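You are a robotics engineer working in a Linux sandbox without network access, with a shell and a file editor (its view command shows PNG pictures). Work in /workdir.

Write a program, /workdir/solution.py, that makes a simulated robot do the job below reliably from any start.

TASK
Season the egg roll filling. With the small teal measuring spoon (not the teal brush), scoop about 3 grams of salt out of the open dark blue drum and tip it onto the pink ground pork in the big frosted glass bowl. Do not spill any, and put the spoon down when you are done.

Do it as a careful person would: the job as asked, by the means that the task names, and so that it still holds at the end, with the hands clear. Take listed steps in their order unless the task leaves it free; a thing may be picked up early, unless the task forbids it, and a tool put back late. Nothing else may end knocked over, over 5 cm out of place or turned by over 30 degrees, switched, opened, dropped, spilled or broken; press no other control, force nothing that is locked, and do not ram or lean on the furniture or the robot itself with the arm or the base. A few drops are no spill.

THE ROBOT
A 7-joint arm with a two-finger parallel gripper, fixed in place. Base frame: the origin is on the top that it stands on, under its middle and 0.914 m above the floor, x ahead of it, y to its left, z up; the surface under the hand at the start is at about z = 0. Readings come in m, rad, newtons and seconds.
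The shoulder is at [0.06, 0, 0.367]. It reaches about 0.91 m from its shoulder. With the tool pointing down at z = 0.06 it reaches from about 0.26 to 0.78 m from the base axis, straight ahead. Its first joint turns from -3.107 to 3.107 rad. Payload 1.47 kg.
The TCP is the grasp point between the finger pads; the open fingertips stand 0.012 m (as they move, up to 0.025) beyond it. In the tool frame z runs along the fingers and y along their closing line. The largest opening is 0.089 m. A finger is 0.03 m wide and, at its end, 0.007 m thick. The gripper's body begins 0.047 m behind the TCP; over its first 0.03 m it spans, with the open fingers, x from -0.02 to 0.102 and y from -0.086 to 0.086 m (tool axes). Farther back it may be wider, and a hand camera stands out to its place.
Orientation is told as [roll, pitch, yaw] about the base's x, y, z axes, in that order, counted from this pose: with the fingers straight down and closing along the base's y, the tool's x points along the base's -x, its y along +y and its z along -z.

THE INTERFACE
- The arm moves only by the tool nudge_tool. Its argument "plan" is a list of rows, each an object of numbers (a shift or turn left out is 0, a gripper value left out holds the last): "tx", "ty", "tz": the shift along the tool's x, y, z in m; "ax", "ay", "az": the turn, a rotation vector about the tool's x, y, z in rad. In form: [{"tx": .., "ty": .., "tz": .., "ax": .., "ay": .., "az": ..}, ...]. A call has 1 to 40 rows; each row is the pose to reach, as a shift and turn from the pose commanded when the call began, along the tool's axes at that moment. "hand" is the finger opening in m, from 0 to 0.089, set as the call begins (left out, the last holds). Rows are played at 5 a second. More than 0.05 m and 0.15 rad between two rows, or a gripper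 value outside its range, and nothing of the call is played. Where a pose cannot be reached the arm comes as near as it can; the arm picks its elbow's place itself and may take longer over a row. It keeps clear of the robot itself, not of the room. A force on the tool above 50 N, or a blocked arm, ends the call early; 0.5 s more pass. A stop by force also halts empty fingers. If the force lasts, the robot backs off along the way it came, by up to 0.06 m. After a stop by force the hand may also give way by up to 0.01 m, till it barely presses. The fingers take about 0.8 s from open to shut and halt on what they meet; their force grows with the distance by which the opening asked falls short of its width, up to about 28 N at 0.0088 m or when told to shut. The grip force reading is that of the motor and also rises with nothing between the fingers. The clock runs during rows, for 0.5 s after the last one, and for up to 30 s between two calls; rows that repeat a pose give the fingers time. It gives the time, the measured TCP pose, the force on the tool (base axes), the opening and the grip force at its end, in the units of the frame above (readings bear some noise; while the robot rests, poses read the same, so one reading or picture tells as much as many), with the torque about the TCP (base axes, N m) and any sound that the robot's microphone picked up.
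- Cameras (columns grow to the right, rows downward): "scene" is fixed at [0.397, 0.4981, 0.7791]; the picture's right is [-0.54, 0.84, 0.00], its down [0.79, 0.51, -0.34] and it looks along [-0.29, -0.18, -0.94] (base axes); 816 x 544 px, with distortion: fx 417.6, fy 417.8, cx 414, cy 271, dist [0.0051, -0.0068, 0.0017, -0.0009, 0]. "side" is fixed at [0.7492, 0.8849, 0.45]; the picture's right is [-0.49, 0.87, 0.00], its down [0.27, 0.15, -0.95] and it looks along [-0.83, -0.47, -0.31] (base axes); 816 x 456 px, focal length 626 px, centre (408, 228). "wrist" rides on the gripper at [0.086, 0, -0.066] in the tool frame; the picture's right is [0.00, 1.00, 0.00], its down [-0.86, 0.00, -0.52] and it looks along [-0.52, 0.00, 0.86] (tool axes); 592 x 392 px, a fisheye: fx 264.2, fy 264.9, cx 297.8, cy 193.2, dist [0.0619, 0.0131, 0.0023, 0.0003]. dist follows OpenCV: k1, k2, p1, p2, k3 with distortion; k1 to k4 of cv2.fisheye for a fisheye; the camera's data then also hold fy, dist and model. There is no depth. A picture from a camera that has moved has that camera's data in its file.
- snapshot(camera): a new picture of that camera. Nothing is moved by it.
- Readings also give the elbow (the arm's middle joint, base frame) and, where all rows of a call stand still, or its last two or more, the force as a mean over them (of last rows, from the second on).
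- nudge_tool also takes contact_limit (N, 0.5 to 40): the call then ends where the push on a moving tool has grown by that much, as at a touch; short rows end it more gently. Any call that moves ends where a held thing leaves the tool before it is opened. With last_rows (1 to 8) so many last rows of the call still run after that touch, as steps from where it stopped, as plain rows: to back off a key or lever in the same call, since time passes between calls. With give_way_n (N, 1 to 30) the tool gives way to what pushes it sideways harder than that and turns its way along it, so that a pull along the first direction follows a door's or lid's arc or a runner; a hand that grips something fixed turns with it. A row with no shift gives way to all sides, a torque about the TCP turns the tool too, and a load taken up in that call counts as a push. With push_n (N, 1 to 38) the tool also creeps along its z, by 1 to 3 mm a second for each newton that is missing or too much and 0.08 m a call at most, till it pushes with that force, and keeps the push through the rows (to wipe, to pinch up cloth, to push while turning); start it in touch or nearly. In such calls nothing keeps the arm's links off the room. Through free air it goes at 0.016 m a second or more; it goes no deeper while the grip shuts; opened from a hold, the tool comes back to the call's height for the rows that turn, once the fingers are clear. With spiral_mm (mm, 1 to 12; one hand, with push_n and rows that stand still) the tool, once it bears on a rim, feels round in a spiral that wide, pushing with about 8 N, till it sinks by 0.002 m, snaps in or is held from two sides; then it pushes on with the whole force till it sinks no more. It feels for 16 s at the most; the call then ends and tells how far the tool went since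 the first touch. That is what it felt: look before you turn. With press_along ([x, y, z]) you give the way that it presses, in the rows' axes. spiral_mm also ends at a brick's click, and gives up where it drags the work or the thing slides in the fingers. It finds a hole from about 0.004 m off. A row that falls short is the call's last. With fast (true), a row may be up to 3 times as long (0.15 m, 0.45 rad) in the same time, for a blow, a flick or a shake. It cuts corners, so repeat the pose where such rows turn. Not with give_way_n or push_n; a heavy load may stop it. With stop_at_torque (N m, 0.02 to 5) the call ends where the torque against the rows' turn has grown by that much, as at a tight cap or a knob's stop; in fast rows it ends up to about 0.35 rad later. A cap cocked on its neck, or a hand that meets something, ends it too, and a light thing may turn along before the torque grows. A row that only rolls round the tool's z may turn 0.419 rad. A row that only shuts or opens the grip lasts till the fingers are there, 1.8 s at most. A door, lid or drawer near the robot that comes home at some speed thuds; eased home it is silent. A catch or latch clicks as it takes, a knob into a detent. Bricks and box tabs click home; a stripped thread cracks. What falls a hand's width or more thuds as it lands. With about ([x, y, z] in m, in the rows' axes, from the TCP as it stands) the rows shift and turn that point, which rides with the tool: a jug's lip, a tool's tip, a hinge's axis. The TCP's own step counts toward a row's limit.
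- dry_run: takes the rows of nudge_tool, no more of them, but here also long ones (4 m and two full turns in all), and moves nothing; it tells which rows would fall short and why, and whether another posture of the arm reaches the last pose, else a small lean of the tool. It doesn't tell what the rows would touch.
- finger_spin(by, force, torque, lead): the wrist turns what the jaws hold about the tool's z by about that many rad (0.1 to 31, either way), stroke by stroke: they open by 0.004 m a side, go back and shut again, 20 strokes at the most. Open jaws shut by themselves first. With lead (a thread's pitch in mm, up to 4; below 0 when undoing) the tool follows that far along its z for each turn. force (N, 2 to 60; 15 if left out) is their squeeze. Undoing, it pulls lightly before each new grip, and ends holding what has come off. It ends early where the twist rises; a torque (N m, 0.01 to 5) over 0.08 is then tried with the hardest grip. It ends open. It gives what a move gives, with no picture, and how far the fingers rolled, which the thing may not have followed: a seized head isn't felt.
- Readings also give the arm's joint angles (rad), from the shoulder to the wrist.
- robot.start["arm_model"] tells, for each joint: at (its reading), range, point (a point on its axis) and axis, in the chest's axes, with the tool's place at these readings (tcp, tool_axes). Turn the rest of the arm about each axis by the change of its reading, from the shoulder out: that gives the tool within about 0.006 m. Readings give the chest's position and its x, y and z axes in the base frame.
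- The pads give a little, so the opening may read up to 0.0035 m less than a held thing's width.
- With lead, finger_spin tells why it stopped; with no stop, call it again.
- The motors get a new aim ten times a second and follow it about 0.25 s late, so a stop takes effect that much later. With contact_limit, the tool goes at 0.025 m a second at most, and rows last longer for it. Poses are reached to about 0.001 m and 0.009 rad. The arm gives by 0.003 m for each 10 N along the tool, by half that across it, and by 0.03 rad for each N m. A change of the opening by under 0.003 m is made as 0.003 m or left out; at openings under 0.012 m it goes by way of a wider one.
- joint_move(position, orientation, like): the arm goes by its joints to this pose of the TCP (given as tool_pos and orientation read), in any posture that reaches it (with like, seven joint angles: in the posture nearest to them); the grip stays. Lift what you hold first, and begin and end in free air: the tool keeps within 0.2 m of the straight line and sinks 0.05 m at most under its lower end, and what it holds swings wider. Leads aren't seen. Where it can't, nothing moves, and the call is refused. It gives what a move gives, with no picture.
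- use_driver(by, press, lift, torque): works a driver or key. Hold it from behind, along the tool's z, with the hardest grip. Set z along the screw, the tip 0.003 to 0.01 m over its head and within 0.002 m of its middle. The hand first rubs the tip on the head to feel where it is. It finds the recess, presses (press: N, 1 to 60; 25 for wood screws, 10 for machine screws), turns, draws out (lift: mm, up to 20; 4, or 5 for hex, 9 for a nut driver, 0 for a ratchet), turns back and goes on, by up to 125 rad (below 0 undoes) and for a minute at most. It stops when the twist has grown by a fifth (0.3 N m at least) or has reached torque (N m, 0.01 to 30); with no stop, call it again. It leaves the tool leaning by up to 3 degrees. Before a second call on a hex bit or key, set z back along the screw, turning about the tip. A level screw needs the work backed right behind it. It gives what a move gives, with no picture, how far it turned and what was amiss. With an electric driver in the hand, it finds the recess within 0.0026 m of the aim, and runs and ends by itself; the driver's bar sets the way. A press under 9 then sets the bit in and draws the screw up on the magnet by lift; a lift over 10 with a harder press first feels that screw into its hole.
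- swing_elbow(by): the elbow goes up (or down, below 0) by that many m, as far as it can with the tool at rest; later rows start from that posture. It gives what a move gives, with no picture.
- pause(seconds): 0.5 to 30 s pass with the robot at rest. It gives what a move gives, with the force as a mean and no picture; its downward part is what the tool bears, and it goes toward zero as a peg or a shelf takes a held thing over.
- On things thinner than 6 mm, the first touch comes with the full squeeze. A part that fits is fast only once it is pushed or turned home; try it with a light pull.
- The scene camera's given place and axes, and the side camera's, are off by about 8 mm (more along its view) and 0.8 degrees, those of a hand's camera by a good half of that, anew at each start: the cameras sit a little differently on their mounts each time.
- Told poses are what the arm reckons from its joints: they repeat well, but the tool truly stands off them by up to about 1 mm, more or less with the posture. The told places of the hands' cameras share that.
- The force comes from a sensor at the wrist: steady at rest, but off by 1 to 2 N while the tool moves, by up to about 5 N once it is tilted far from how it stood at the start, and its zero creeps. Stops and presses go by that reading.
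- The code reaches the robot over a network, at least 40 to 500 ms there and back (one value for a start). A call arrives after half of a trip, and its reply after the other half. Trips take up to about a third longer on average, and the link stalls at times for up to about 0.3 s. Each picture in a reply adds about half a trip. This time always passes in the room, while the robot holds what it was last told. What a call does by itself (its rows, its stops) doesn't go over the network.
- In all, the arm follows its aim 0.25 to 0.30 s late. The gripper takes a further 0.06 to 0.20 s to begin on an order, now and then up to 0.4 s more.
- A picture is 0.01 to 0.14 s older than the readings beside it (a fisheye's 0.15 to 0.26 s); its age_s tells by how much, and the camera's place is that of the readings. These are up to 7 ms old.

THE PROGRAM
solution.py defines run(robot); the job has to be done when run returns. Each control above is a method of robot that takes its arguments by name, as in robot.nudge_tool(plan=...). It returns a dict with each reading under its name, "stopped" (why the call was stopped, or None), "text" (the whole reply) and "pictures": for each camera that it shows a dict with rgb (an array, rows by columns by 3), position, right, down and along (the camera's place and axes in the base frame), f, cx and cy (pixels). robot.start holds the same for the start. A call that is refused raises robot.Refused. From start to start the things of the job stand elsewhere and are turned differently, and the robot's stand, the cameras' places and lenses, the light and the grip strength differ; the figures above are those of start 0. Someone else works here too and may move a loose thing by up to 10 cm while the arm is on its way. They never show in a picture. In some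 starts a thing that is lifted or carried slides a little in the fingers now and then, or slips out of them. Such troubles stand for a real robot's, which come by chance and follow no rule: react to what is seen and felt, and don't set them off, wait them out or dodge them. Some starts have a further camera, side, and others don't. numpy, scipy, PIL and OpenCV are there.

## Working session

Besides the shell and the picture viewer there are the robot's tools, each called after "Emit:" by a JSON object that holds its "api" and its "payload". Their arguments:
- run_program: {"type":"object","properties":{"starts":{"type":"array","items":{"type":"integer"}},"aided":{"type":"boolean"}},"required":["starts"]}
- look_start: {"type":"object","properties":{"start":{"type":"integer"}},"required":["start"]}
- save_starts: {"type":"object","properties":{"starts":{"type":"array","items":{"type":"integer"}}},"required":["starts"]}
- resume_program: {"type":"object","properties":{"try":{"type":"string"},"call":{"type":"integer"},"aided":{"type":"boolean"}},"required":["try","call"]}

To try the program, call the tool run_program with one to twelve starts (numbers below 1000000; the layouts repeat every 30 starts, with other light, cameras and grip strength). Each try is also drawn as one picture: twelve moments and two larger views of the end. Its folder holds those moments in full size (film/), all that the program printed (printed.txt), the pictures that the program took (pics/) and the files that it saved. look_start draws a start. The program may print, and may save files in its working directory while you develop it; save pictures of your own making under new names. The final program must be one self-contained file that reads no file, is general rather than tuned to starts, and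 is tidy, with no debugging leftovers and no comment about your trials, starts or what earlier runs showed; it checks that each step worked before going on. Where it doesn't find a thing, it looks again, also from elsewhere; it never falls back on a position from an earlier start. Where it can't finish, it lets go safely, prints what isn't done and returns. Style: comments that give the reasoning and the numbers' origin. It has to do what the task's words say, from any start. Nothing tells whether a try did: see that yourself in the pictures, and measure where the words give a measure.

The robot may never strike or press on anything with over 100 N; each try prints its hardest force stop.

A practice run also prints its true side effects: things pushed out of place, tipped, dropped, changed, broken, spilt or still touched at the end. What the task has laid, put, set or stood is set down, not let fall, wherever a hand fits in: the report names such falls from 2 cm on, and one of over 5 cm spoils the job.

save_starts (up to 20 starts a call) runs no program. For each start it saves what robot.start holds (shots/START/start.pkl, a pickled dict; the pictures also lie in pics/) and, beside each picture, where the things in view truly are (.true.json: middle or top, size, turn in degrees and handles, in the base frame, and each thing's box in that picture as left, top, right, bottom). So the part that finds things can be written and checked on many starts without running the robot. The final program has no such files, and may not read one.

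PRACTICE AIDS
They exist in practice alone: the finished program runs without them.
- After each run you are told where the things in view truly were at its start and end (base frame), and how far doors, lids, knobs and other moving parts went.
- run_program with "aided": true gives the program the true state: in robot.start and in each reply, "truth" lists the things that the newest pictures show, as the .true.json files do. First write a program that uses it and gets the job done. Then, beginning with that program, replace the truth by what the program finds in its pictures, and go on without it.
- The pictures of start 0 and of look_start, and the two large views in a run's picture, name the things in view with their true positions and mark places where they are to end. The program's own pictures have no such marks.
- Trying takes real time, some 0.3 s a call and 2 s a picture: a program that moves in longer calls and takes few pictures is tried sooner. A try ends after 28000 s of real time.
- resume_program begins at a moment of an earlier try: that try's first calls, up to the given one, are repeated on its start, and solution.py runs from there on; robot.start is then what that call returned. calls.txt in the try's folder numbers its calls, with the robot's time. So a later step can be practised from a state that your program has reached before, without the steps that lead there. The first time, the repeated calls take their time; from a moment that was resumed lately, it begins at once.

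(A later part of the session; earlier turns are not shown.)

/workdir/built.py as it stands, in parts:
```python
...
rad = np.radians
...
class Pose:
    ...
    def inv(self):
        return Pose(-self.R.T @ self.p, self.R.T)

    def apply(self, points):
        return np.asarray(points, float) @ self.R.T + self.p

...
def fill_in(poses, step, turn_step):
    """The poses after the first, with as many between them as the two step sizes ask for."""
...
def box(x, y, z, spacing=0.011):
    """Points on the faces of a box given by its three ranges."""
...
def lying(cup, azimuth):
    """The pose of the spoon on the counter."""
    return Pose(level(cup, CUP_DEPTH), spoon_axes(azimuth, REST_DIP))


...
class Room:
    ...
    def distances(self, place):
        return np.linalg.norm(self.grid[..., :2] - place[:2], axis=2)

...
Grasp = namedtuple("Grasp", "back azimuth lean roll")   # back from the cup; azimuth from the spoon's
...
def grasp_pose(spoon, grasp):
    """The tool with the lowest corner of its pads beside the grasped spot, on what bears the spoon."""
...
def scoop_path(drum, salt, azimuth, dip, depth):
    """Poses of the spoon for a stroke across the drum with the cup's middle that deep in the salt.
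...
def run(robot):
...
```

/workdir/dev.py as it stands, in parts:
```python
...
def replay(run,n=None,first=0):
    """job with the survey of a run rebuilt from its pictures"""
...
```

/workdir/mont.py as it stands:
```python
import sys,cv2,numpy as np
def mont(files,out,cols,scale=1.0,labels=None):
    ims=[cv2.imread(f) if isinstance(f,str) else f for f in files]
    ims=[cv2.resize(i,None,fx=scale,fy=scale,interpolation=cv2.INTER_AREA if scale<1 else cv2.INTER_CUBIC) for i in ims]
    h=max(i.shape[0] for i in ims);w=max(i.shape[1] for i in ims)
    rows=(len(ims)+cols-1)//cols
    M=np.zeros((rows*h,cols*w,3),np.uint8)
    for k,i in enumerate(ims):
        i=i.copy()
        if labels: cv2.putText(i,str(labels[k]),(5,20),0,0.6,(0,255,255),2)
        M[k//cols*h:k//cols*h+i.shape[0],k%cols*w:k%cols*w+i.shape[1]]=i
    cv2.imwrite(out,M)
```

View /workdir/v/a.png

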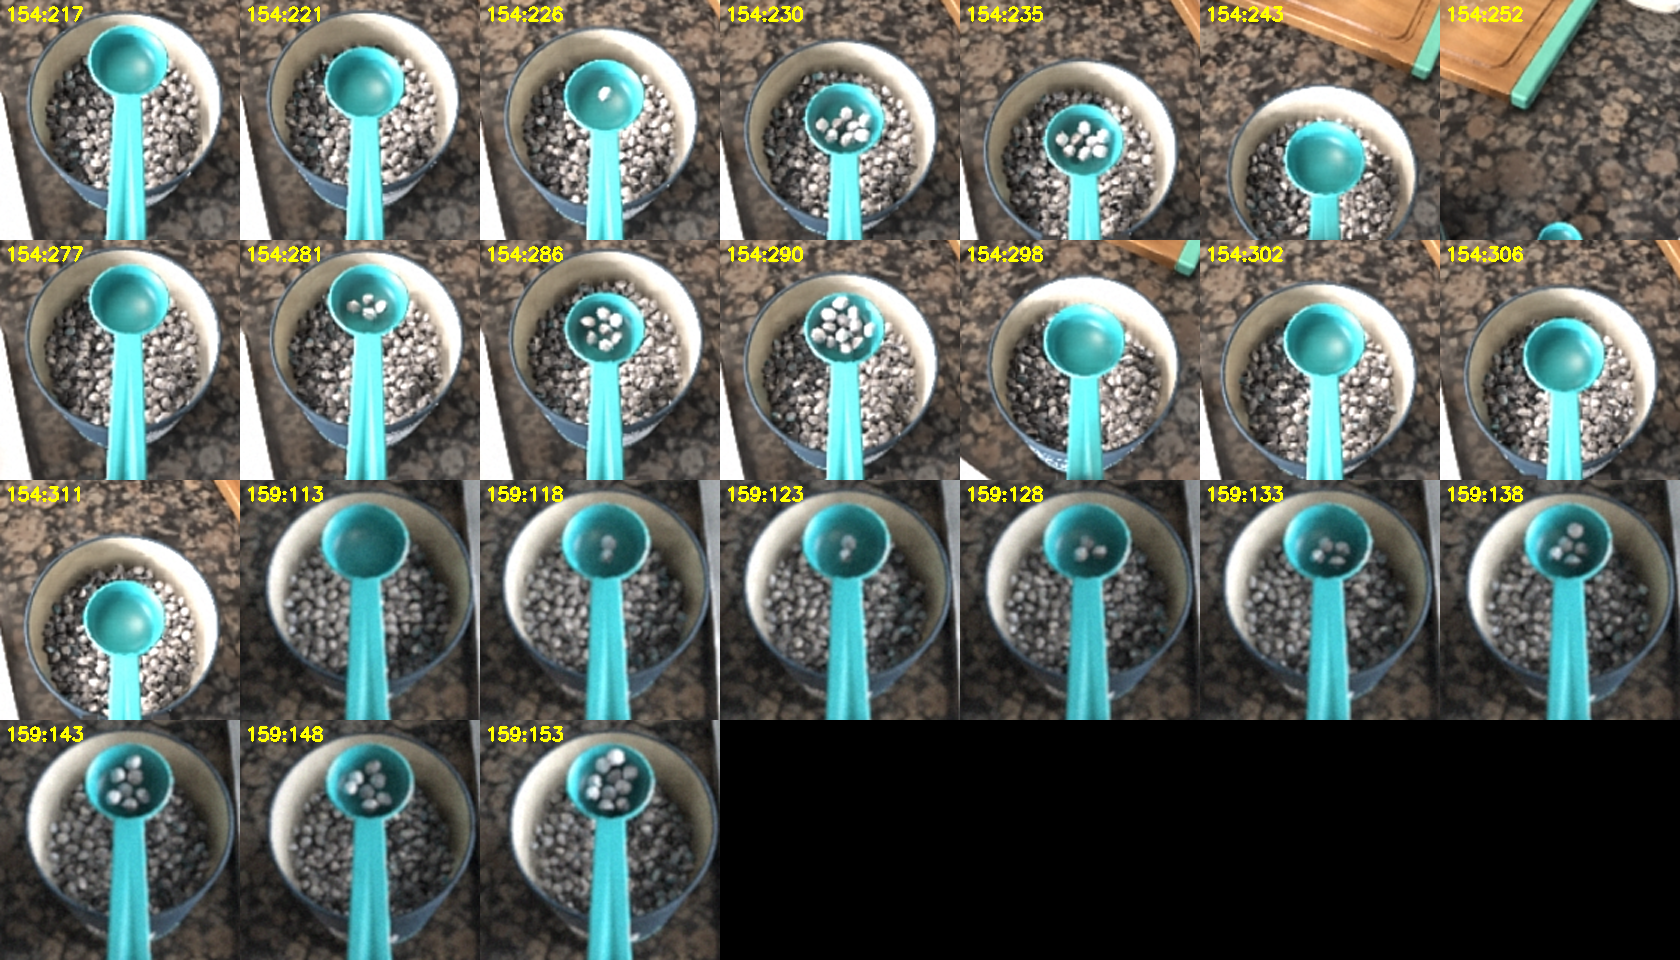

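```bash
cd /workdir && cat > t1.py <<'E'
from dev import *
from multiprocessing import Pool
def one(run):
    try: j=replay(run,None if run[-3:] in ('154','151','152') else 4)
    except Exception as e: return run+' '+str(e)
    r=j.room;h=r.heights[(r.distances(j.drum)<0.03)&(r.heights>0)]
    pts=np.vstack(r.clouds);z=pts[np.hypot(*(pts[:,:2]-j.drum[:2]).T)<.028,2];z=z[z>.04]
    per=[np.median(c[(np.hypot(*(c[:,:2]-j.drum[:2]).T)<.028)&(c[:,2]>.04),2]) if ((np.hypot(*(c[:,:2]-j.drum[:2]).T)<.028)&(c[:,2]>.04)).sum()>30 else 0 for c in r.clouds]
    return f"{run[-3:]} salt {j.salt:.4f} pts {np.percentile(z,(25,50,75)).round(4)} {np.round(np.array(per)*1000).astype(int)}"
os.system('rm v/J049_start154_0.pkl')
with Pool(2) as p:
    for s in p.map(one,[f'runs/049_start{s}' for s in (148,149,150,153,154,155,156,157,158,159)]): print(s)
flat=lying([0,0],0)
for dip in (55,38):
  for lean in (38,45,60):
    out=[]
    for back in (.035,.04,.045,.05,.06,.07,.088):
        hold=grasp_pose(flat,Grasp(back,0,rad(lean),0)).inv()@flat
        P=np.vstack([box((-.015,.015),(.007,.015),(.011,.026),.002),box((-.015,.015),(.007,.026),(-.046,.011),.002)]);m=9
        for sp in fill_in(scoop_path(np.zeros(3),.094,0,rad(dip),.018),.003,.03):
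            q=(sp@hold.inv()).apply(P);m=min(m,np.hypot(np.hypot(q[:,0],q[:,1])-.045,np.maximum(q[:,2]-.128,0)).min()-.001)
        out.append(round(m*1000,1))
    print(dip,lean,*out)
E
python t1.py
```

```text
148 salt 0.0996 pts [0.0962 0.0977 0.1   ] [ 97  95  98 101 101 103   0   0   0  96  99  98]
149 salt 0.0994 pts [0.0947 0.0962 0.0987] [97 98 96 98 95 96 96 97 95  0 56 97]
150 salt 0.0981 pts [0.0944 0.096  0.098 ] [96 97 95 95 96 97  0 98  0 96 95 96]
153 salt 0.0983 pts [0.0937 0.0963 0.0984] [95 95 93 97 99 96 98 97 96  0  0  0]
154 salt 0.0990 pts [0.0946 0.0972 0.0989] [ 97  98  98  97  97  96  95  97 100  68   0  94   0   0   0   0 101   0]
155 salt 0.0985 pts [0.095  0.0966 0.0984] [98 97 96 98 98 98 95 97 97 95 97 96]
156 salt 0.1002 pts [0.0935 0.0974 0.0998] [ 99  96  98  96 100  98  96  99  97  95  96  98]
157 salt 0.0990 pts [0.0939 0.096  0.0987] [95 96 96 97 94 95 94 98 94 96 97 97]
runs/049_start158 'NoneType' object is not subscriptable
159 salt 0.1010 pts [0.0949 0.0979 0.1007] [ 99  95  96  94  97  97  98 102 100  96 103  99]
55 38 1.5 -0.0 -0.9 -1.0 -1.0 -1.0 -0.3
55 45 1.6 0.0 -1.0 -0.9 -1.0 -1.0 1.1
55 60 -0.1 -0.9 -0.8 -1.0 -1.0 -1.0 3.5
38 38 6.3 4.3 2.4 0.1 -1.0 -1.0 -1.0
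38 45 5.1 3.1 1.1 -0.8 -1.0 -1.0 -1.0
38 60 1.5 -0.5 -1.0 -1.0 -1.0 -1.0 -0.9
```

```bash
cd /workdir && ls && wc -l src/*.py && cat src/i_job.py
```

```text
base.py
built.py
cam.py
chk.py
cups.py
cv.py
dev.py
e1.py
e2.py
e3.py
e4.py
e5.py
e6.py
e7.py
ed.py
fin.py
hv.py
kin.py
lab.py
mk.py
mont.py
pics
pv.py
runs
shots
sl.py
sol_047.py
solution.py
sp.py
src
src_bak4
src_bak5
src_bak6
src_bak6b
src_bak7
start0
summ.py
t.py
t1.py
t2.py
t3.py
t4.py
t5.py
tr.py
v
x.py
x1.py
x2.py
x2d.py
x2h.py
x3.py
x4.py
xs.py
y.py
   29 src/a_head.py
   85 src/b_geom.py
  161 src/c_arm.py
  149 src/d_cam.py
   45 src/e_hand.py
  162 src/f_spoon.py
  194 src/g_room.py
  240 src/h_plan.py
  606 src/i_job.py
 1671 total


# ------------------------------------------------------------------ the job

OPEN = 0.089
CARRY = 0.025   # m in 0.2 s: gentle enough to keep the grains in the cup
WANTED, EMPTY = 3.0, 0.35   # g; a glint in the empty cup can pass for one grain
GRAIN = 0.28   # g: 50 grains weigh 14 g on the kitchen scale
GUARD = 6.0   # N: well over the sensor's 2 N of error in motion, and too little to shift the bowl

# Grasps to work with. The camera faces the cup, so that it can count the salt, and the hand leans
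# back over the handle, so that it needn't point upwards to tip the cup over.
WORK_LEANS = ((rad(45), 0.0), (rad(53), 0.05), (rad(60), 0.15), (rad(38), 0.25))
WORK_SPOTS = ((0.088, 0.0), (0.075, 0.15))   # far back, there is more handle to slide along
# Any sound grasp, just to move the spoon. Only near the cup is it high enough for a rolled hand.
ANY_GRASPS = [(Grasp(back, rad(flip), rad(lean), rad(roll)),
               0.02 * abs(roll) + 3 * abs(back - 0.05) + 0.002 * abs(lean))
              for back in (0.0, 0.03, 0.05, 0.07, 0.09) for flip in (0, 180) for lean in (-35, -20, 0, 20, 40, 55)
              for roll in ((0, -10, 10) if back < 0.06 else (0,))]
# For the tightest places: the cup is round, so the hand needn't stand square to the handle.
CUP_GRASPS = [(Grasp(0.0, rad(flip + askew), rad(lean), rad(roll)), 0.01 * abs(roll) + 0.002 * abs(askew))
              for flip in (0, 180) for askew in range(-45, 46, 15) for lean in range(-30, 51, 10)
              for roll in (-14, -7, 0, 7, 14)]


def rotated(plans, by):
    """The plans with the first few last, so that a new attempt isn't the same as one that failed."""
    by %= len(plans) or 1
    return plans[by:] + plans[:by]


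class Lost(Trouble):
    """The spoon has left the fingers."""


class Job:
    def __init__(self, robot):
        self.robot, self.arm = robot, Arm(robot)
        self.mount = Pose(np.zeros(3), np.eye(3))
        self.stations = []
        self.room = self.planner = None
        self.bowl = self.pork = self.drum = self.salt = None
        self.spoon = None     # its pose while it lies
        self.fallen = False   # whether it has slipped out since it was last held
        self.misses = []      # where it lay at the attempts to take it since then
        self.hold = None      # its pose in the tool frame while it is held
        self.way_out = None   # the pose in free air from which the hand came down to the counter
        self.choices = None   # the grasps that are fit for scooping
        self.view = None      # the latest picture of the spoon
        self.load = 0.0       # grams in the cup
        self.given = 0.0      # grams on the pork
        self.depth = 0.004    # of the next stroke; shallow at first, as salt is easier added than taken off

    # -- moving and looking

    def go(self, poses, **options):
        stopped = self.arm.move(poses, **options)
        self.check_hold(stopped)
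        if stopped:
            raise Trouble(f"the arm was stopped: {stopped}")
        if not self.arm.is_at(poses[-1], 0.008):
            raise Trouble("the arm fell short of its way")

    def check_hold(self, stopped=None):
        if self.hold and (self.arm.gap < 0.005 or "left the tool" in (stopped or "")):
            contents = " with salt in it" if self.load >= EMPTY else ""
            self.part_with_spoon()
            raise Lost("the spoon slipped out of the fingers" + contents)

    def part_with_spoon(self):
        held = self.arm.pose @ self.hold
        self.spoon = lying(held.p, azimuth_of(held.R[:, 0]))
        self.hold, self.fallen, self.load = None, True, 0.0

    def back_out(self):
        """Leaves the counter the way the hand came."""
        if self.way_out:
            self.go([self.arm.pose.shifted(0.02 * UP), self.way_out], step=0.015)
            self.way_out = None

    def rise(self):
        """Up to the travelling height. Where straight up is too far for the arm, or too near the
        post on its stand, it slants towards the free space in front of the robot."""
        self.back_out()
        for aside in (0.0, 0.06, 0.12):
            pose = self.arm.pose
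            if pose.p[2] < TRAVEL - 0.01:
                front = heading(azimuth_of([0.45, 0] - pose.p[:2]))
                self.check_hold(self.arm.move([pose.at_height(TRAVEL).shifted(aside * front)], step=CARRY))
        if self.arm.pose.p[2] < TRAVEL - 0.01:
            raise Trouble("the arm can't rise from where it is")

    def begin(self, plans):
        """Goes to the start of the first of the plans that the arm agrees to, and gives that plan."""
        for plan in islice(plans, 10):
            if plan.lead is None:
                self.rise()
                there = self.arm.swing_to(plan.task.poses[0], plan.posture)
                self.check_hold(self.arm.reading["stopped"])
                if there and self.arm.can_follow(plan.task.poses):
                    self.go(plan.task.poses[1:2])
                    return plan._replace(task=plan.task._replace(poses=plan.task.poses[1:]))
            elif self.arm.can_follow(plan.lead + plan.task.poses):
                self.go(plan.lead + plan.task.poses[:1], step=CARRY, turn_step=0.1)
                return plan
        return None

    def look(self):
        self.arm.reading = self.robot.pause(seconds=0.5)   # pictures are up to 0.26 s old
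        view = View(self.robot.snapshot(camera="wrist")["pictures"]["wrist"], self.mount)
        fingers = [] if self.hold else finger_parts(self.arm.gap)   # a held handle shows between them
        view.hide([self.arm.pose.apply(part) for part in fingers + body_parts()[:1]])
        return view

    # -- finding the things

    def station(self, target, swivel):
        """Three pictures from 0.47 m above the target, or from as near to that as is easy to reach."""
        self.rise()
        if self.arm.gap < OPEN - 0.01:
            self.arm.set_gap(OPEN)
        model = self.arm.model
        bearing = min(azimuth_of(target - model.shoulder), rad(100))   # the stand's post is at 130 degrees
        eye = level(model.shoulder + np.clip(apart(target, model.shoulder), 0.36, 0.73) * heading(bearing), 0.47)
        facing = bearing + swivel
        # The camera looks 31 degrees back from the fingers; they would hide what lies further back.
        R = tool_axes(facing, rad(17) + np.arctan2((target - eye) @ heading(facing), 0.42))
        poses = [Pose(eye + 0.04 * heading(facing + a) - R @ CAMERA, R) for a in rad([0, 120, 240])]
        q, there = model.solve(np.vstack([self.arm.joints, model.seeds(eye)]), poses[0].p, R, 30, ease=0.3)
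        if not there.any() or not self.arm.swing_to(poses[0], min(q[there], key=lambda a: np.abs(a[2::2]).sum())):
            return []
        views = [self.look()]
        for pose in poses[1:]:
            self.arm.move([pose])
            if not self.arm.is_at(pose, 0.03):
                return []
            views.append(self.look())
        return views

    def lookouts(self, first):
        """Places to look from: the first one, then others ever further round the robot."""
        shoulder = self.arm.model.shoulder
        return [first] + [shoulder + reach * heading(azimuth_of(first - shoulder) + rad(swing))
                          for swing in (25, -25, 65, -65, 110, -110, 155, -155) for reach in (0.33, 0.7)]

    def survey(self):
        """Looks round till pork, drum and spoon are found, each in pictures from right above it.

        Four stations at least make a clean map. The hand faces another way at each of them,
        which lets align tell the camera's mount."""
        lookouts = self.lookouts(self.arm.pose.p if self.spoon is None else self.spoon.p)
        self.stations, visited, found = [], [], []
        while True:
            wanted = found + self.hunches() + (lookouts if len(found) < 3 or len(self.stations) < 4 else [])
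            wanted = [place for place in wanted if all(apart(place, seen) > 0.15 for seen in visited)]
            if not wanted:
                break
            visited.append(wanted[0])
            if views := self.station(wanted[0], (-0.5, 0.5, 0.0)[len(self.stations) % 3]):
                self.stations.append(views)
                self.mount = align([view for views in self.stations[-5:] for view in views], self.mount, True)
                found = self.find_things()
        if len(found) < 3:
            names = [name for name in ("pork", "drum", "spoon") if getattr(self, name) is None]
            raise Trouble("could not find the " + " or the ".join(names))
        self.salt = self.room.salt_level(self.drum)
        self.room.take_out(self.spoon)
        self.settle()

    def hunches(self):
        """Places where the map so far shows something like a vessel that is still missing."""
        if not self.stations:
            return []
        return ((self.room.bowl_guesses()[:3] if self.pork is None else [])
                + (self.room.drum_guesses()[:2] if self.drum is None else []))

    def find_spoon_again(self):
        """Looks for the spoon where it should lie, and then from higher up and from elsewhere."""
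        self.back_out()
        self.arm.set_gap(PEEP_GAP)
        seen = self.sight_lying_spoon()
        for number, place in enumerate(self.lookouts(self.spoon.p)):
            if seen is None and (views := self.station(place, (0.0, 0.5, -0.5)[number % 3])):
                align(views, self.mount, False)
                seen = self.spoon_in(views)
        if seen is None:
            raise Trouble("could not find the spoon again")
        self.spoon = seen
        if is_raised(seen):
            self.settle()
        self.arm.set_gap(PEEP_GAP)

    def spoon_in(self, views):
        vessels = [place for place in (self.bowl, self.drum) if self.fallen and place is not None]
        return next(filter(None, (find_spoon(views, vessel) for vessel in [None] + vessels)), None)

    def find_things(self):
        self.room = room = Room(self.stations, self.arm.model.shoulder)
        self.bowl = room.vessel(room.bowl_guesses(), BOWL_RADIUS, BOWL_TOP)
        self.drum = room.vessel(room.drum_guesses(), DRUM_RADIUS, DRUM_TOP)
        self.pork = None if self.bowl is None else pork_spot(room.nearest_views(self.bowl), self.bowl)
        near = self.spoon and self.spoon_in(room.nearest_views(self.spoon.p, 9))
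        self.spoon = near or self.spoon_in(room.views[-9:])
        return [place for place in (self.pork, self.drum, self.spoon and self.spoon.p) if place is not None]

    def settle(self):
        self.room.settle(self.bowl, self.drum, self.spoon)
        self.planner = Planner(self.arm.model, self.room)

    def sight_spoon(self, guess, slack, pivot=None):
        """The spoon's pose near the guess in a new picture, or None if it isn't there."""
        self.view = self.look()
        fits = []
        for slide in (0, -0.012, 0.012, -0.025, 0.025):
            fits.append(fit_spoon([self.view], guess.shifted(slide * guess.R[:, 0]), slack, pivot))
            if fits[-1][1][0] > 0.8:
                break
        pose, (share,) = max(fits, key=lambda fit: fit[1][0])
        return pose if share > 0.6 else None

    def sight_lying_spoon(self):
        return self.sight_spoon(self.spoon, LYING)

    def check_spoon_in_hand(self):
        """Measures how the spoon sits now, as it may slide in the fingers. Gives how far the cup moved."""
        self.check_hold()
        expected = self.arm.pose @ self.hold
        seen = self.sight_spoon(expected, HELD, self.arm.pose.apply(pad_corner(HELD_GAP)))
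        self.check_hold()
        if seen is None:
            raise Trouble("the spoon isn't where it should be in the fingers")
        self.hold = self.arm.pose.inv() @ seen
        return np.linalg.norm(seen.p - expected.p)

    # -- taking the spoon and putting it down

    def work_grasps(self):
        """The grasps, with their costs, with which the arm can scoop in the drum."""
        choices, flat = [], lying(np.zeros(2), 0)
        for (lean, lean_cost), (back, back_cost) in product(WORK_LEANS, WORK_SPOTS):
            grasp = Grasp(back, 0.0, lean, 0.0)
            hold = grasp_pose(flat, grasp).inv() @ flat
            plans = self.planner.by_swing(self.planner.scoops(self.drum, self.salt, hold))
            if plans:
                choices.append((grasp, lean_cost + back_cost + 0.4 - plans[0].merit))
        if not choices:
            raise Trouble("the drum is out of reach")
        least = min(cost for _, cost in choices)
        return [(grasp, cost - least) for grasp, cost in choices]

    def touch_down(self, pose):
        """Goes straight down to about the pose till it touches. Gives how much higher that was."""
        self.check_hold(self.arm.move([pose.shifted(-0.008 * UP)], step=0.002, contact_limit=3))
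        return self.arm.pose.p[2] - pose.p[2]

    def pick(self, plan):
        """From the start of a grasping plan: takes the spoon. False if it has moved or is missed."""
        grasp, (self.way_out, hover, planned) = plan.task.note, plan.task.poses
        seen = self.sight_lying_spoon()
        self.arm.set_gap(grasp_gap(grasp))
        self.go([hover], contact_limit=GUARD)
        if grasp.lean > rad(-25):   # else the camera is under the hand and sees the spoon edge on
            seen = self.sight_lying_spoon() or seen
        if seen is None or apart(grasp_pose(seen, grasp).p, planned.p) > 0.012:
            return False
        self.spoon, pose = seen, grasp_pose(seen, grasp)
        self.go([pose.shifted(0.025 * UP)])
        higher = self.touch_down(pose)
        if higher > 0.006:   # a finger stands on something
            return False
        higher *= not is_raised(seen)   # then the fingers may find nothing to touch
        self.go([pose.shifted((higher + 0.0018) * UP)])   # just off the counter: the tips advance as they shut
        self.arm.set_gap(0.0)
        if abs(self.arm.gap + SPARE_GAP - grasp_gap(grasp)) > 0.005:
            self.arm.set_gap(grasp_gap(grasp))
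            return False
        self.hold = self.arm.pose.inv() @ self.spoon.shifted(higher * UP)
        self.fallen, self.misses = False, []
        self.back_out()
        return True

    def slide(self, plan):
        """From the start of a sliding plan: draws the spoon out, unless it has been moved meanwhile.

        The fingers press with 5 N all the way. Without that the round cup would roll out from under them."""
< truncated lines 352-353 >
... # a camera under the hand sees it edge on
        if apart(seen.p, self.spoon.p) > 0.01:
            return
        self.arm.set_gap(0.0)
        self.way_out = entry
        self.go([hover.shifted(seen.p - self.spoon.p)], contact_limit=GUARD)
        self.touch_down(pose.shifted(seen.p - self.spoon.p))
        inside = self.arm.pose
        self.arm.move([inside] * 6 + [drawn.at_height(inside.p[2])], step=0.004, contact_limit=2.5 * GUARD,
                      push_n=5, press_along=(-inside.R[2]).tolist())
        self.spoon = seen.shifted(level(self.arm.pose.p - inside.p, 0))
        if apart(self.arm.pose.p, drawn.p) < apart(self.arm.pose.p, pose.p):
            self.way_out = exit_pose

    def ways_down(self, blocked, choices=None):
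        """Plans to lay the spoon on the nearest bare counter; given grasps, where one of them is easy."""
        gap, tilt = self.arm.gap + SPARE_GAP, self.planner.resting_tilt(self.hold)
        held, tasks = self.arm.pose @ self.hold, []
        for cost, place in self.planner.resting_places(held.apply([-0.05, 0, 0]), azimuth_of(held.R[:, 0])):
            if any(apart(place.p, spot) < 0.12 for spot in blocked):
                continue
            if choices:
                grasps = (self.planner.grasp_room(place, choices[:1]) > 0.012
                          and self.planner.by_swing(self.planner.grasps(place, choices[:2])))
                if not grasps or grasps[0].merit < 0.1:
                    continue
                cost = cost / 2 - grasps[0].merit
            tasks += self.planner.approaches(place @ tilt @ self.hold.inv(), gap, self.hold, cost, place)[:1]
            if len(tasks) == 30:
                yield from self.plans_for(tasks)[:6]
                tasks = []
        yield from self.plans_for(tasks)

    def put_down(self, choices=None):
        """Lays the spoon on the counter. A touch well above it is something else, so it tries elsewhere."""
        gap, blocked = self.arm.gap + SPARE_GAP, []
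        while len(blocked) < 4:
            plan = (choices and self.begin(self.ways_down(blocked, choices))) or self.begin(self.ways_down(blocked))
            if plan is None:
                break
            self.way_out, hover, pose = plan.task.poses
            self.check_hold(self.arm.move([hover], contact_limit=GUARD))
            if self.arm.is_at(hover) and self.touch_down(pose) < 0.015:
                self.spoon, self.hold = plan.task.note, None
                self.arm.set_gap(gap)
                return self.back_out()
            blocked.append(plan.task.note.p)
            self.back_out()
        raise Trouble("found no place to put the spoon down")

    def plans_for(self, tasks, least=-np.inf):
        """Plans of at least that merit to get to one of the tasks. The spoon is carried low and
        direct where the arm can, and never swung by the joints while there is salt in it."""
        plans = []
        if not (self.hold and self.load >= EMPTY):
            plans += self.planner.by_swing(tasks)
        if self.hold:
            plans += self.planner.by_transit(tasks, self.arm.pose, self.arm.joints, self.arm.gap, self.hold)
        return sorted((plan for plan in plans if plan.merit > least),
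                      key=lambda plan: 0.25 * (plan.lead is None) - plan.merit)

    def take_spoon(self):
        """Gets the spoon into a working grasp, moving it first if it lies too tight for one."""
        self.choices = self.choices or self.work_grasps()
        self.arm.set_gap(PEEP_GAP)
        for _ in range(10):
            skip = sum(apart(self.spoon.p, place) < 0.01 for place in self.misses) ** 2   # go another way next
            self.misses.append(self.spoon.p)
            tasks = [] if is_raised(self.spoon) else self.planner.grasps(self.spoon, self.choices)
            if plan := self.begin(self.plans_for(tasks, -0.15)[skip:]):
                if self.pick(plan):
                    self.weigh()
                    return
            else:
                self.make_room(skip)
            self.find_spoon_again()
        raise Trouble("could not get hold of the spoon")

    def make_room(self, skip):
        """Moves the spoon to a freer place: by any sound grasp, else by drawing it, else by a tight grasp."""
        grasps = rotated(self.plans_for(self.planner.grasps(self.spoon, ANY_GRASPS)), skip)
        plan = self.begin(plan for plan in grasps if plan.merit > -0.2)
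        if plan is None:
            slides = self.plans_for(self.planner.slides(self.spoon, ANY_GRASPS[::3]))
            if plan := self.begin(rotated(slides, skip)):
                return self.slide(plan)
            # Stereo makes things about 5 mm fatter than they are, which the last resort makes use of.
            tight = Planner(self.arm.model, self.room, daring=0.006).grasps(self.spoon, ANY_GRASPS + CUP_GRASPS)
            plan = self.begin(rotated(self.plans_for(tight), skip))
        if plan is None:
            raise Trouble("the hand can't get at the spoon")
        if self.pick(plan):
            if is_raised(self.spoon):
                self.spoon = self.spoon.at_height(CUP_DEPTH)
                self.rise()
                self.settle()
            self.put_down(self.choices)

    def renew_grasp(self):
        """Lays the spoon down and takes it anew if it has slid far in the fingers. Gives whether it did.

        The handle tapers towards the cup, so a slide brings the cup nearer, and 25 mm from it the
        spoon is hardly held. With 60 mm, there is enough handle left for the way to the bowl. The
        salt goes back into the drum first, as it would spill if the new grasp failed."""
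        if -self.hold.inv().apply(pad_corner(HELD_GAP))[0] > 0.06:
            return False
        self.return_salt()
        self.put_down(self.choices)
        self.find_spoon_again()
        self.take_spoon()
        return True

    # -- the salt

    def weigh(self):
        """Grams of salt in the level cup, as counted in a new picture."""
        self.check_spoon_in_hand()
        self.load = GRAIN * count_grains(self.view, self.arm.pose @ self.hold)
        return self.load

    def look_past_spoon(self):
        """A picture with the fingers and the held spoon masked, as its cup would pass for a rim."""
        view = self.look()
        solids = finger_parts(self.arm.gap) + np.split(self.hold.apply(OUTLINE), [len(CUP_OUTLINE)])
        view.hide([self.arm.pose.apply(solid) for solid in solids], 5)
        return view

    def follow(self, place, radius, top):
        """From over a vessel: how far it stands from the place where it was, as someone may have moved it.

        From low down little of the rim is in sight, which is enough to confirm its place only. A new
        place is measured with more pictures from high up, where the hand hides less."""
        self.check_spoon_in_hand()
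        seen, _ = rim_near([self.view], place, radius, top, 0.11)   # it may have been moved by 0.1 m
        if apart(seen, place) < 0.007:
            return seen - place
        views = [self.look_past_spoon()]
        self.rise()
        high = self.arm.pose
        for aside in ((0, 0.08, 0), (-0.13, 0.07, 0), (-0.13, -0.07, 0), (0, -0.08, 0)):
            pose = high.shifted(spoon_axes(tool_azimuth(high)) @ aside)
            if self.arm.can_follow([pose]):
                self.go([pose], step=CARRY)
                views.append(self.look_past_spoon())
        seen, fit = rim_near(views, place, radius, top, 0.11)
        if fit < 0.35:
            raise Trouble("the drum or the bowl is no longer where it was")
        return seen - place

    def tips_on_pork(self):
        return self.planner.tips(level(self.pork, BOWL_TOP + 0.03), 0.28, self.hold)

    def tips_in_drum(self):
        return self.planner.tips(level(self.drum, DRUM_TOP + 0.027), 0.2, self.hold)

    def tipping_allowed(self, scoops):
        """Those of the plans to scoop after which the arm has several ways to tip the cup out,
        both on the pork and back into the drum: its posture can't be changed once there is salt."""
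        tips = self.tips_on_pork(), self.tips_in_drum()
        for plan in scoops[:24]:
            if all(len(self.planner.by_transit(tasks, plan.task.poses[-1], plan.end, HELD_GAP, self.hold)) >= 3
                   for tasks in tips):
                yield plan

    def begin_scoop(self):
        scoops = self.plans_for(self.planner.scoops(self.drum, self.salt, self.hold))
        plan = self.begin(self.tipping_allowed(scoops))
        if plan is None:
            raise Trouble("found no way to scoop")
        return plan

    def go_to_drum(self):
        """Brings the spoon over the drum, wherever that stands now. Gives the azimuth and dip of the strokes."""
        plan = self.begin_scoop()
        shift = self.follow(self.drum, DRUM_RADIUS, DRUM_TOP)
        self.room.carry_over(self.drum, self.drum + shift, DRUM_RADIUS)
        self.drum = self.drum + shift
        if not self.arm.is_at(plan.task.poses[0]):   # it has gone up to look for the drum
            self.settle()
            plan = self.begin_scoop()
        return plan.task.note

    def turn_over(self, plan):
        """From the start of a tipping plan: turns the cup over and back. Gives whether it is empty."""
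        poses = plan.task.poses
        for shake in (0.0, 0.006, 0.012):
            stopped = self.arm.move(poses[1:] + [poses[-1].shifted(z * shake * UP) for z in (1, 0, 1, 0, 0)],
                                    step=0.018, turn_step=0.13)
            self.check_hold(stopped)
            reached = np.argmin([np.linalg.norm(turn_vector(pose.R.T @ self.arm.pose.R)) for pose in poses])
            self.go(poses[:max(reached, 1)][::-1], step=0.025, turn_step=0.13)
            if self.weigh() < EMPTY:
                return True
            if reached < len(poses) - 1:
                break
        return False

    def empty_cup(self, tips, check=None):
        """Tips the salt out by one of the plans that tips makes; if some stays, by another."""
        failed = 0
        for _ in range(5):
            plan = self.begin(rotated(self.plans_for(tips()), 2 * failed))
            if plan is None:
                break
            if (check is None or check(plan)) and self.arm.can_follow(plan.task.poses):
                if self.turn_over(plan):
                    return
                failed += 1
        raise Trouble("found no way to tip the salt out")

    def return_salt(self):
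        if self.load >= EMPTY:
            self.empty_cup(self.tips_in_drum)

    def measure_out(self):
        """Strokes through the salt, each time a little deeper, till the cup holds the amount.

        What is in the cup stays there in a stroke. Once the cup bites, 1 mm more adds 0.5 to 1 g.
        The amount is right within a grain and a quarter; each failure widens that a little."""
        stroke, slack, idle = None, 1.25 * GRAIN, 0
        for _ in range(50):
            if self.load > WANTED + slack:
                stroke, slack = None, min(slack + 0.1 * GRAIN, 1.6 * GRAIN)
                self.depth -= 0.0005 * (self.load - WANTED)
                self.return_salt()
            if self.load > WANTED - slack:
                return
            if self.renew_grasp() or stroke is None:
                stroke = self.go_to_drum()
            before, self.load = self.load, WANTED   # it counts as full till it is weighed
            self.go([spoon @ self.hold.inv() for spoon in scoop_path(self.drum, self.salt, *stroke, self.depth)],
                    step=0.005, turn_step=0.08, contact_limit=2 * GUARD)
            missing = WANTED - self.weigh()
            if missing > 0:
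                idle = idle + 1 if self.load < before + GRAIN else 0
                self.depth = min(self.depth + max(0.0006 * (missing - 0.4), 0.0002) + 0.0003 * idle, DEEPEST)
        raise Trouble("could not measure out the salt")

    def sprinkle(self):
        """Carries the level spoon over the pork and empties it there."""
        looked = False

        def over_pork(plan):
            nonlocal looked
            if not looked:
                looked = True
                shift = self.follow(self.bowl, BOWL_RADIUS, BOWL_TOP)
                if np.linalg.norm(shift) > 0.007:
                    self.room.carry_over(self.bowl, self.bowl + shift, BOWL_RADIUS)
                    self.bowl, self.pork = self.bowl + shift, self.pork + shift
                    self.settle()
            if not self.arm.is_at(plan.task.poses[0]):
                return False
            self.given = self.given or self.load
            return True

        self.empty_cup(self.tips_on_pork, over_pork)

    # -- the whole

    def work(self):
        """The job from where it stands, with the spoon lying at a known place."""
        self.take_spoon()
        if not self.given:
            self.measure_out()
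        if self.load >= EMPTY:
            self.sprinkle()
        self.put_down()
        self.find_spoon_again()

    def let_go(self):
        """After a mishap: salt back into the drum, the spoon onto the counter, the hand clear."""
        with suppress(Trouble):
            self.back_out()
        with suppress(Trouble):
            if self.hold and not self.given:
                self.return_salt()
        with suppress(Trouble):
            if self.hold:
                self.put_down()
        if self.hold:   # no way was found: lower it onto whatever is below
            self.arm.move([self.arm.pose.at_height(0.0)], step=0.005, contact_limit=3)
            self.part_with_spoon()
            self.arm.set_gap(self.arm.gap + SPARE_GAP)
        self.way_out = None
        with suppress(Trouble):
            self.rise()

    def season(self):
        """Does the job, and takes it up again after mishaps. Gives whether it got to the end.

        A lost spoon is looked for. After other trouble the map is in doubt, so it is made anew."""
        take_stock, surveys = self.survey, 0
        for _ in range(16):
            try:
                take_stock()
                self.work()
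                self.rise()
                return True
            except Lost as lost:
                print(f"Mishap: {lost}.")
                take_stock = self.find_spoon_again
            except (Trouble, self.robot.Refused) as trouble:
                print(f"Mishap: {trouble}.")
                take_stock, surveys = self.survey, surveys + 1
                if surveys == 4:
                    break
                self.let_go()
        self.let_go()
        return False


def run(robot):
    job = Job(robot)
    if job.season():
        print(f"About {job.given:.1f} g of salt are on the pork, and the spoon is put down.")
    elif job.given:
        print("Not done: the salt is tipped on the pork, but the spoon isn't known to be put down properly.")
    else:
        print("Not done: no salt has been put on the pork.")
```

```bash
cd /workdir && cat src/a_head.py src/b_geom.py src/c_arm.py
```

```text
"""Seasons the egg roll filling: about 3 g of salt go from the drum onto the pork, by the teal spoon.

1. The wrist camera takes stereo pictures from several stations. They give a height map of the
   counter, the rims of drum and bowl, the pork and the spoon.
2. The hand takes the spoon near the end of its handle, leaning back so that its camera sees into
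   the cup. A spoon that lies too tight for that is first moved to a free place.
3. It scoops, a little deeper each time, and counts the coarse grains in the cup till they make 3 g.
   Too much is tipped back into the drum.
4. It carries the spoon level over the pork, turns it over there and sees that it is empty.
5. It lays the spoon on bare counter, sees that it lies there, and rises.

Each way is checked against the map and the arm's model before it is taken. After a mishap the job
is taken up again from where it stands. Units are m, rad, N and g; places are in the base frame.
"""

from collections import namedtuple
from contextlib import suppress
from functools import cache
from itertools import islice, product

import cv2
import numpy as np
from scipy import ndimage
from scipy.optimize import least_squares
from scipy.signal import fftconvolve
from scipy.spatial.transform import Rotation

rad = np.radians
UP = np.array([0.0, 0.0, 1.0])


class Trouble(Exception):
    """A step of the job failed in a way that trying again has not mended."""


# ------------------------------------------------------------------ geometry

class Pose:
    """A place p and axes R (as columns); a @ b is b given in the frame of a."""

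    def __init__(self, p, R):
        self.p, self.R = np.asarray(p, float), np.asarray(R, float)

    def __matmul__(self, other):
        return Pose(self.p + self.R @ other.p, self.R @ other.R)

    def inv(self):
        return Pose(-self.R.T @ self.p, self.R.T)

    def apply(self, points):
        return np.asarray(points, float) @ self.R.T + self.p

    def shifted(self, by):
        return Pose(self.p + by, self.R)

    def at_height(self, z):
        return Pose([self.p[0], self.p[1], z], self.R)


def turn(vector):
    return Rotation.from_rotvec(vector).as_matrix()


def turn_vector(R):
    return Rotation.from_matrix(R).as_rotvec()


def heading(azimuth):
    return np.array([np.cos(azimuth), np.sin(azimuth), 0.0])


def azimuth_of(v):
    return np.arctan2(v[1], v[0])


def wrap(angle):
    return (angle + np.pi) % (2 * np.pi) - np.pi


def level(xy, z):
    return np.array([xy[0], xy[1], z], float)


def apart(a, b):
    """Distance of two places as seen from above."""
    return float(np.hypot(a[0] - b[0], a[1] - b[1]))


def spoon_axes(azimuth, dip=0.0, roll=0.0):
    """x runs from the handle to the cup and dips below level; z is the way the cup opens."""
    return turn(UP * azimuth) @ turn([0, dip, 0]) @ turn([roll, 0, 0])


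def tool_axes(azimuth, lean=0.0, roll=0.0):
    """Fingers down with the camera towards the azimuth; a lean points the fingers that way."""
    return turn(UP * azimuth) @ turn([roll, 0, 0]) @ turn([0, -lean, 0]) @ np.diag([1.0, -1, -1])


def fill_in(poses, step, turn_step):
    """The poses after the first, with as many between them as the two step sizes ask for."""
    dense = []
    for a, b in zip(poses, poses[1:]):
        swing = turn_vector(a.R.T @ b.R)
        n = max(1, int(np.ceil(max(np.linalg.norm(b.p - a.p) / step, np.linalg.norm(swing) / turn_step))))
        shares = np.arange(1, n + 1)[:, None] / n
        dense += map(Pose, a.p + shares * (b.p - a.p), a.R @ turn(shares * swing))
    return dense


def plane_grid(centre, half, cell, z):
    """Points of a level square about the centre, indexed [x, y]."""
    steps = np.arange(-round(half / cell), round(half / cell) + 1) * cell
    x, y = np.meshgrid(centre[0] + steps, centre[1] + steps, indexing="ij")
    return np.stack([x, y, np.full_like(x, z)], -1)


# ------------------------------------------------------------------ the arm

TRAVEL = 0.41   # m: the bottle is 0.30 tall, and a move by the joints may sink by 0.05


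class Kinematics:
    """The arm's own model, worked on many postures (rows of q) at once."""

    SPARE = 0.10   # rad kept from each joint's stop, as the arm picks its elbow a little otherwise
    STRAIGHT = 0.40   # rad: the elbow's reading at the arm's full stretch

    def __init__(self, start):
        model = start["arm_model"]
        chest = Pose(start["chest position"], np.array(start["chest axes"]).T)
        self.q0 = np.array(model["at"])
        self.low, self.high = np.array(model["range"]).T
        self.points = chest.apply(model["point"])
        axes = np.array(model["axis"]) @ chest.R.T
        self.axes = axes / np.linalg.norm(axes, axis=1, keepdims=True)
        self.tool = chest @ Pose(model["tcp"], np.array(model["tool_axes"]).T)
        self.cross = np.array([np.cross(np.eye(3), a) for a in self.axes])
        self.shoulder = self.points[1]

    def forward(self, q):
        """Tool places, tool axes, and each joint's point and axis."""
        R, t = np.tile(np.eye(3), (len(q), 1, 1)), np.zeros((len(q), 3))
        points, axes = [], []
        for i, K in enumerate(self.cross):
            points.append(R @ self.points[i] + t)
            axes.append(R @ self.axes[i])
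            angle = (q[:, i] - self.q0[i])[:, None, None]
            R = R @ (np.eye(3) + np.sin(angle) * K + (1 - np.cos(angle)) * (K @ K))
            t = points[-1] - R @ self.points[i]
        return R @ self.tool.p + t, R @ self.tool.R, np.stack(points, 1), np.stack(axes, 1)

    def solve(self, q, p, R, rounds, ease=0.0):
        """Damped least squares from q towards the poses (p, R): postures, and which got there.

        With ease, the spare joint is used to draw the arm to the middle of its ranges."""
        lever = 0.25   # m: makes a turn comparable with a shift
        middle, span = (self.high + self.low) / 2, (self.high - self.low) / 2
        for i in range(rounds + 1):
            at, axes_now, points, axes = self.forward(q)
            error = np.hstack([p - at, lever * turn_vector(R @ axes_now.transpose(0, 2, 1))])
            size = np.linalg.norm(error, axis=1, keepdims=True)
            if i == rounds or (not ease and size.max() < 0.001):
                return q, size[:, 0] < 0.002
            error *= np.minimum(1, 0.08 / (size + 1e-9))
            J = np.concatenate([np.cross(axes, at[:, None] - points), lever * axes], 2)
            inverse = J @ np.linalg.inv(J.transpose(0, 2, 1) @ J + 1e-4 * np.eye(6))
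            pull = -ease * (i < rounds - 3) * ((q - middle) / span) ** 3 * [1, 1, 6, 1, 1, 1, 1]
            error -= np.einsum("nji,nj->ni", J, pull)
            change = np.clip(np.einsum("nji,ni->nj", inverse, error) + pull, -0.4, 0.4)
            q = np.clip(q + change, self.low + self.SPARE, self.high - self.SPARE)

    def seeds(self, place):
        """Elbow-up postures facing the place, with the wrist wound in each of its ways."""
        facing = azimuth_of(place - self.shoulder)
        return np.array([[facing, 0.4, 0, 1.9, fore, 0.9, spin]
                         for fore in (-1.5, 0, 1.5) for spin in (-2.1, 0, 2.1)])

    def trace(self, q, paths):
        """Follows each path from its own posture. Gives the postures [step, path, joint] and how
        freely each path is done: the least distance to a stop in rad, or -1 where it can't be."""
        paths = [fill_in(path, 0.04, 0.2) for path in paths]
        track, good = [q], np.ones(len(q), bool)
        for step in range(max(map(len, paths))):
            going = np.flatnonzero(good & [step < len(path) for path in paths])
            if not len(going):
                break
            poses = [paths[i][step] for i in going]
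            new, there = self.solve(q[going], np.array([a.p for a in poses]), np.array([a.R for a in poses]), 8)
            good[going] = there & (np.abs(new - q[going]).max(1) < 0.9)
            q = q.copy()
            q[going] = new
            track.append(q)
        track = np.array(track)
        freedom = np.minimum(track - self.low, self.high - track)
        freedom[..., 3] = np.minimum(freedom[..., 3] + 0.15, track[..., 3] - self.STRAIGHT)
        return track, np.where(good, freedom[1:].min((0, 2), initial=9), -1.0)


class Arm:
    """Moves the tool through poses given in the base frame and keeps the latest readings."""

    FINGERS_DOWN = np.diag([-1.0, 1, -1])   # the tool's axes at orientation zero

    def __init__(self, robot):
        self.robot = robot
        self.reading = robot.start
        self.model = Kinematics(robot.start)

    @property
    def pose(self):
        turned = Rotation.from_euler("xyz", self.reading["orientation"]).as_matrix()
        return Pose(self.reading["tool_pos"], turned @ self.FINGERS_DOWN)

    @property
    def joints(self):
        return np.array(self.reading["joint angles"])

    @property
    def gap(self):
        return self.reading["finger_gap"]

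    def rows(self, poses):
        back = self.pose.inv()
        steps = [back @ pose for pose in poses]
        return [dict(zip(("tx", "ty", "tz", "ax", "ay", "az"), map(float, [*s.p, *turn_vector(s.R)])))
                for s in steps]

    def move(self, poses, step=0.04, turn_step=0.12, **options):
        """Goes through the poses, one step each 0.2 s. Gives why it was stopped, or None."""
        dense = fill_in([self.pose] + list(poses), step, turn_step)
        for first in range(0, len(dense), 40):
            if first and not self.is_at(dense[first - 1], 0.01):
                return "it fell short of its way"
            try:
                self.reading = self.robot.nudge_tool(plan=self.rows(dense[first:first + 40]), **options)
            except self.robot.Refused as refusal:
                return str(refusal)
            if self.reading["stopped"]:
                return self.reading["stopped"]
        return None

    def is_at(self, pose, within=0.005):
        off = self.pose.inv() @ pose
        return np.linalg.norm(off.p) < within and np.linalg.norm(turn_vector(off.R)) < 8 * within

    def can_follow(self, poses):
        """The arm's own word on whether it gets through the poses from where it stands."""
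        ways = (fill_in([self.pose] + list(poses), 0.04 * coarse, 0.13 * coarse) for coarse in (1, 2, 3, 5, 12))
        dense = next((way for way in ways if len(way) <= 40), None)
        if dense is None:
            return False
        try:
            answer = self.robot.dry_run(plan=self.rows(dense))
        except self.robot.Refused:
            return False
        return not answer.get("would fall short")

    def swing_to(self, pose, posture, splits=2):
        """Goes by the joints, high over the counter. Gives whether it got there.

        A flip of the wrist swings the tool too wide for one move, so it is made in halves."""
        turned = Rotation.from_matrix(pose.R @ self.FINGERS_DOWN.T).as_euler("xyz")
        try:
            self.reading = self.robot.joint_move(position=pose.p.tolist(), orientation=turned.tolist(),
                                                 like=posture.tolist())
        except self.robot.Refused:
            halfway = (self.joints + posture) / 2
            (p,), (R,), _, _ = self.model.forward(halfway[None])
            between = Pose(p, R).at_height(max(p[2], TRAVEL + 0.05))
            return (splits > 0 and self.swing_to(between, halfway, splits - 1)
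                    and self.swing_to(pose, posture, splits - 1))
        return self.is_at(pose, 0.01)

    def set_gap(self, gap):
        self.reading = self.robot.nudge_tool(plan=[{"tx": 0.0}] * 5, hand=gap)
```

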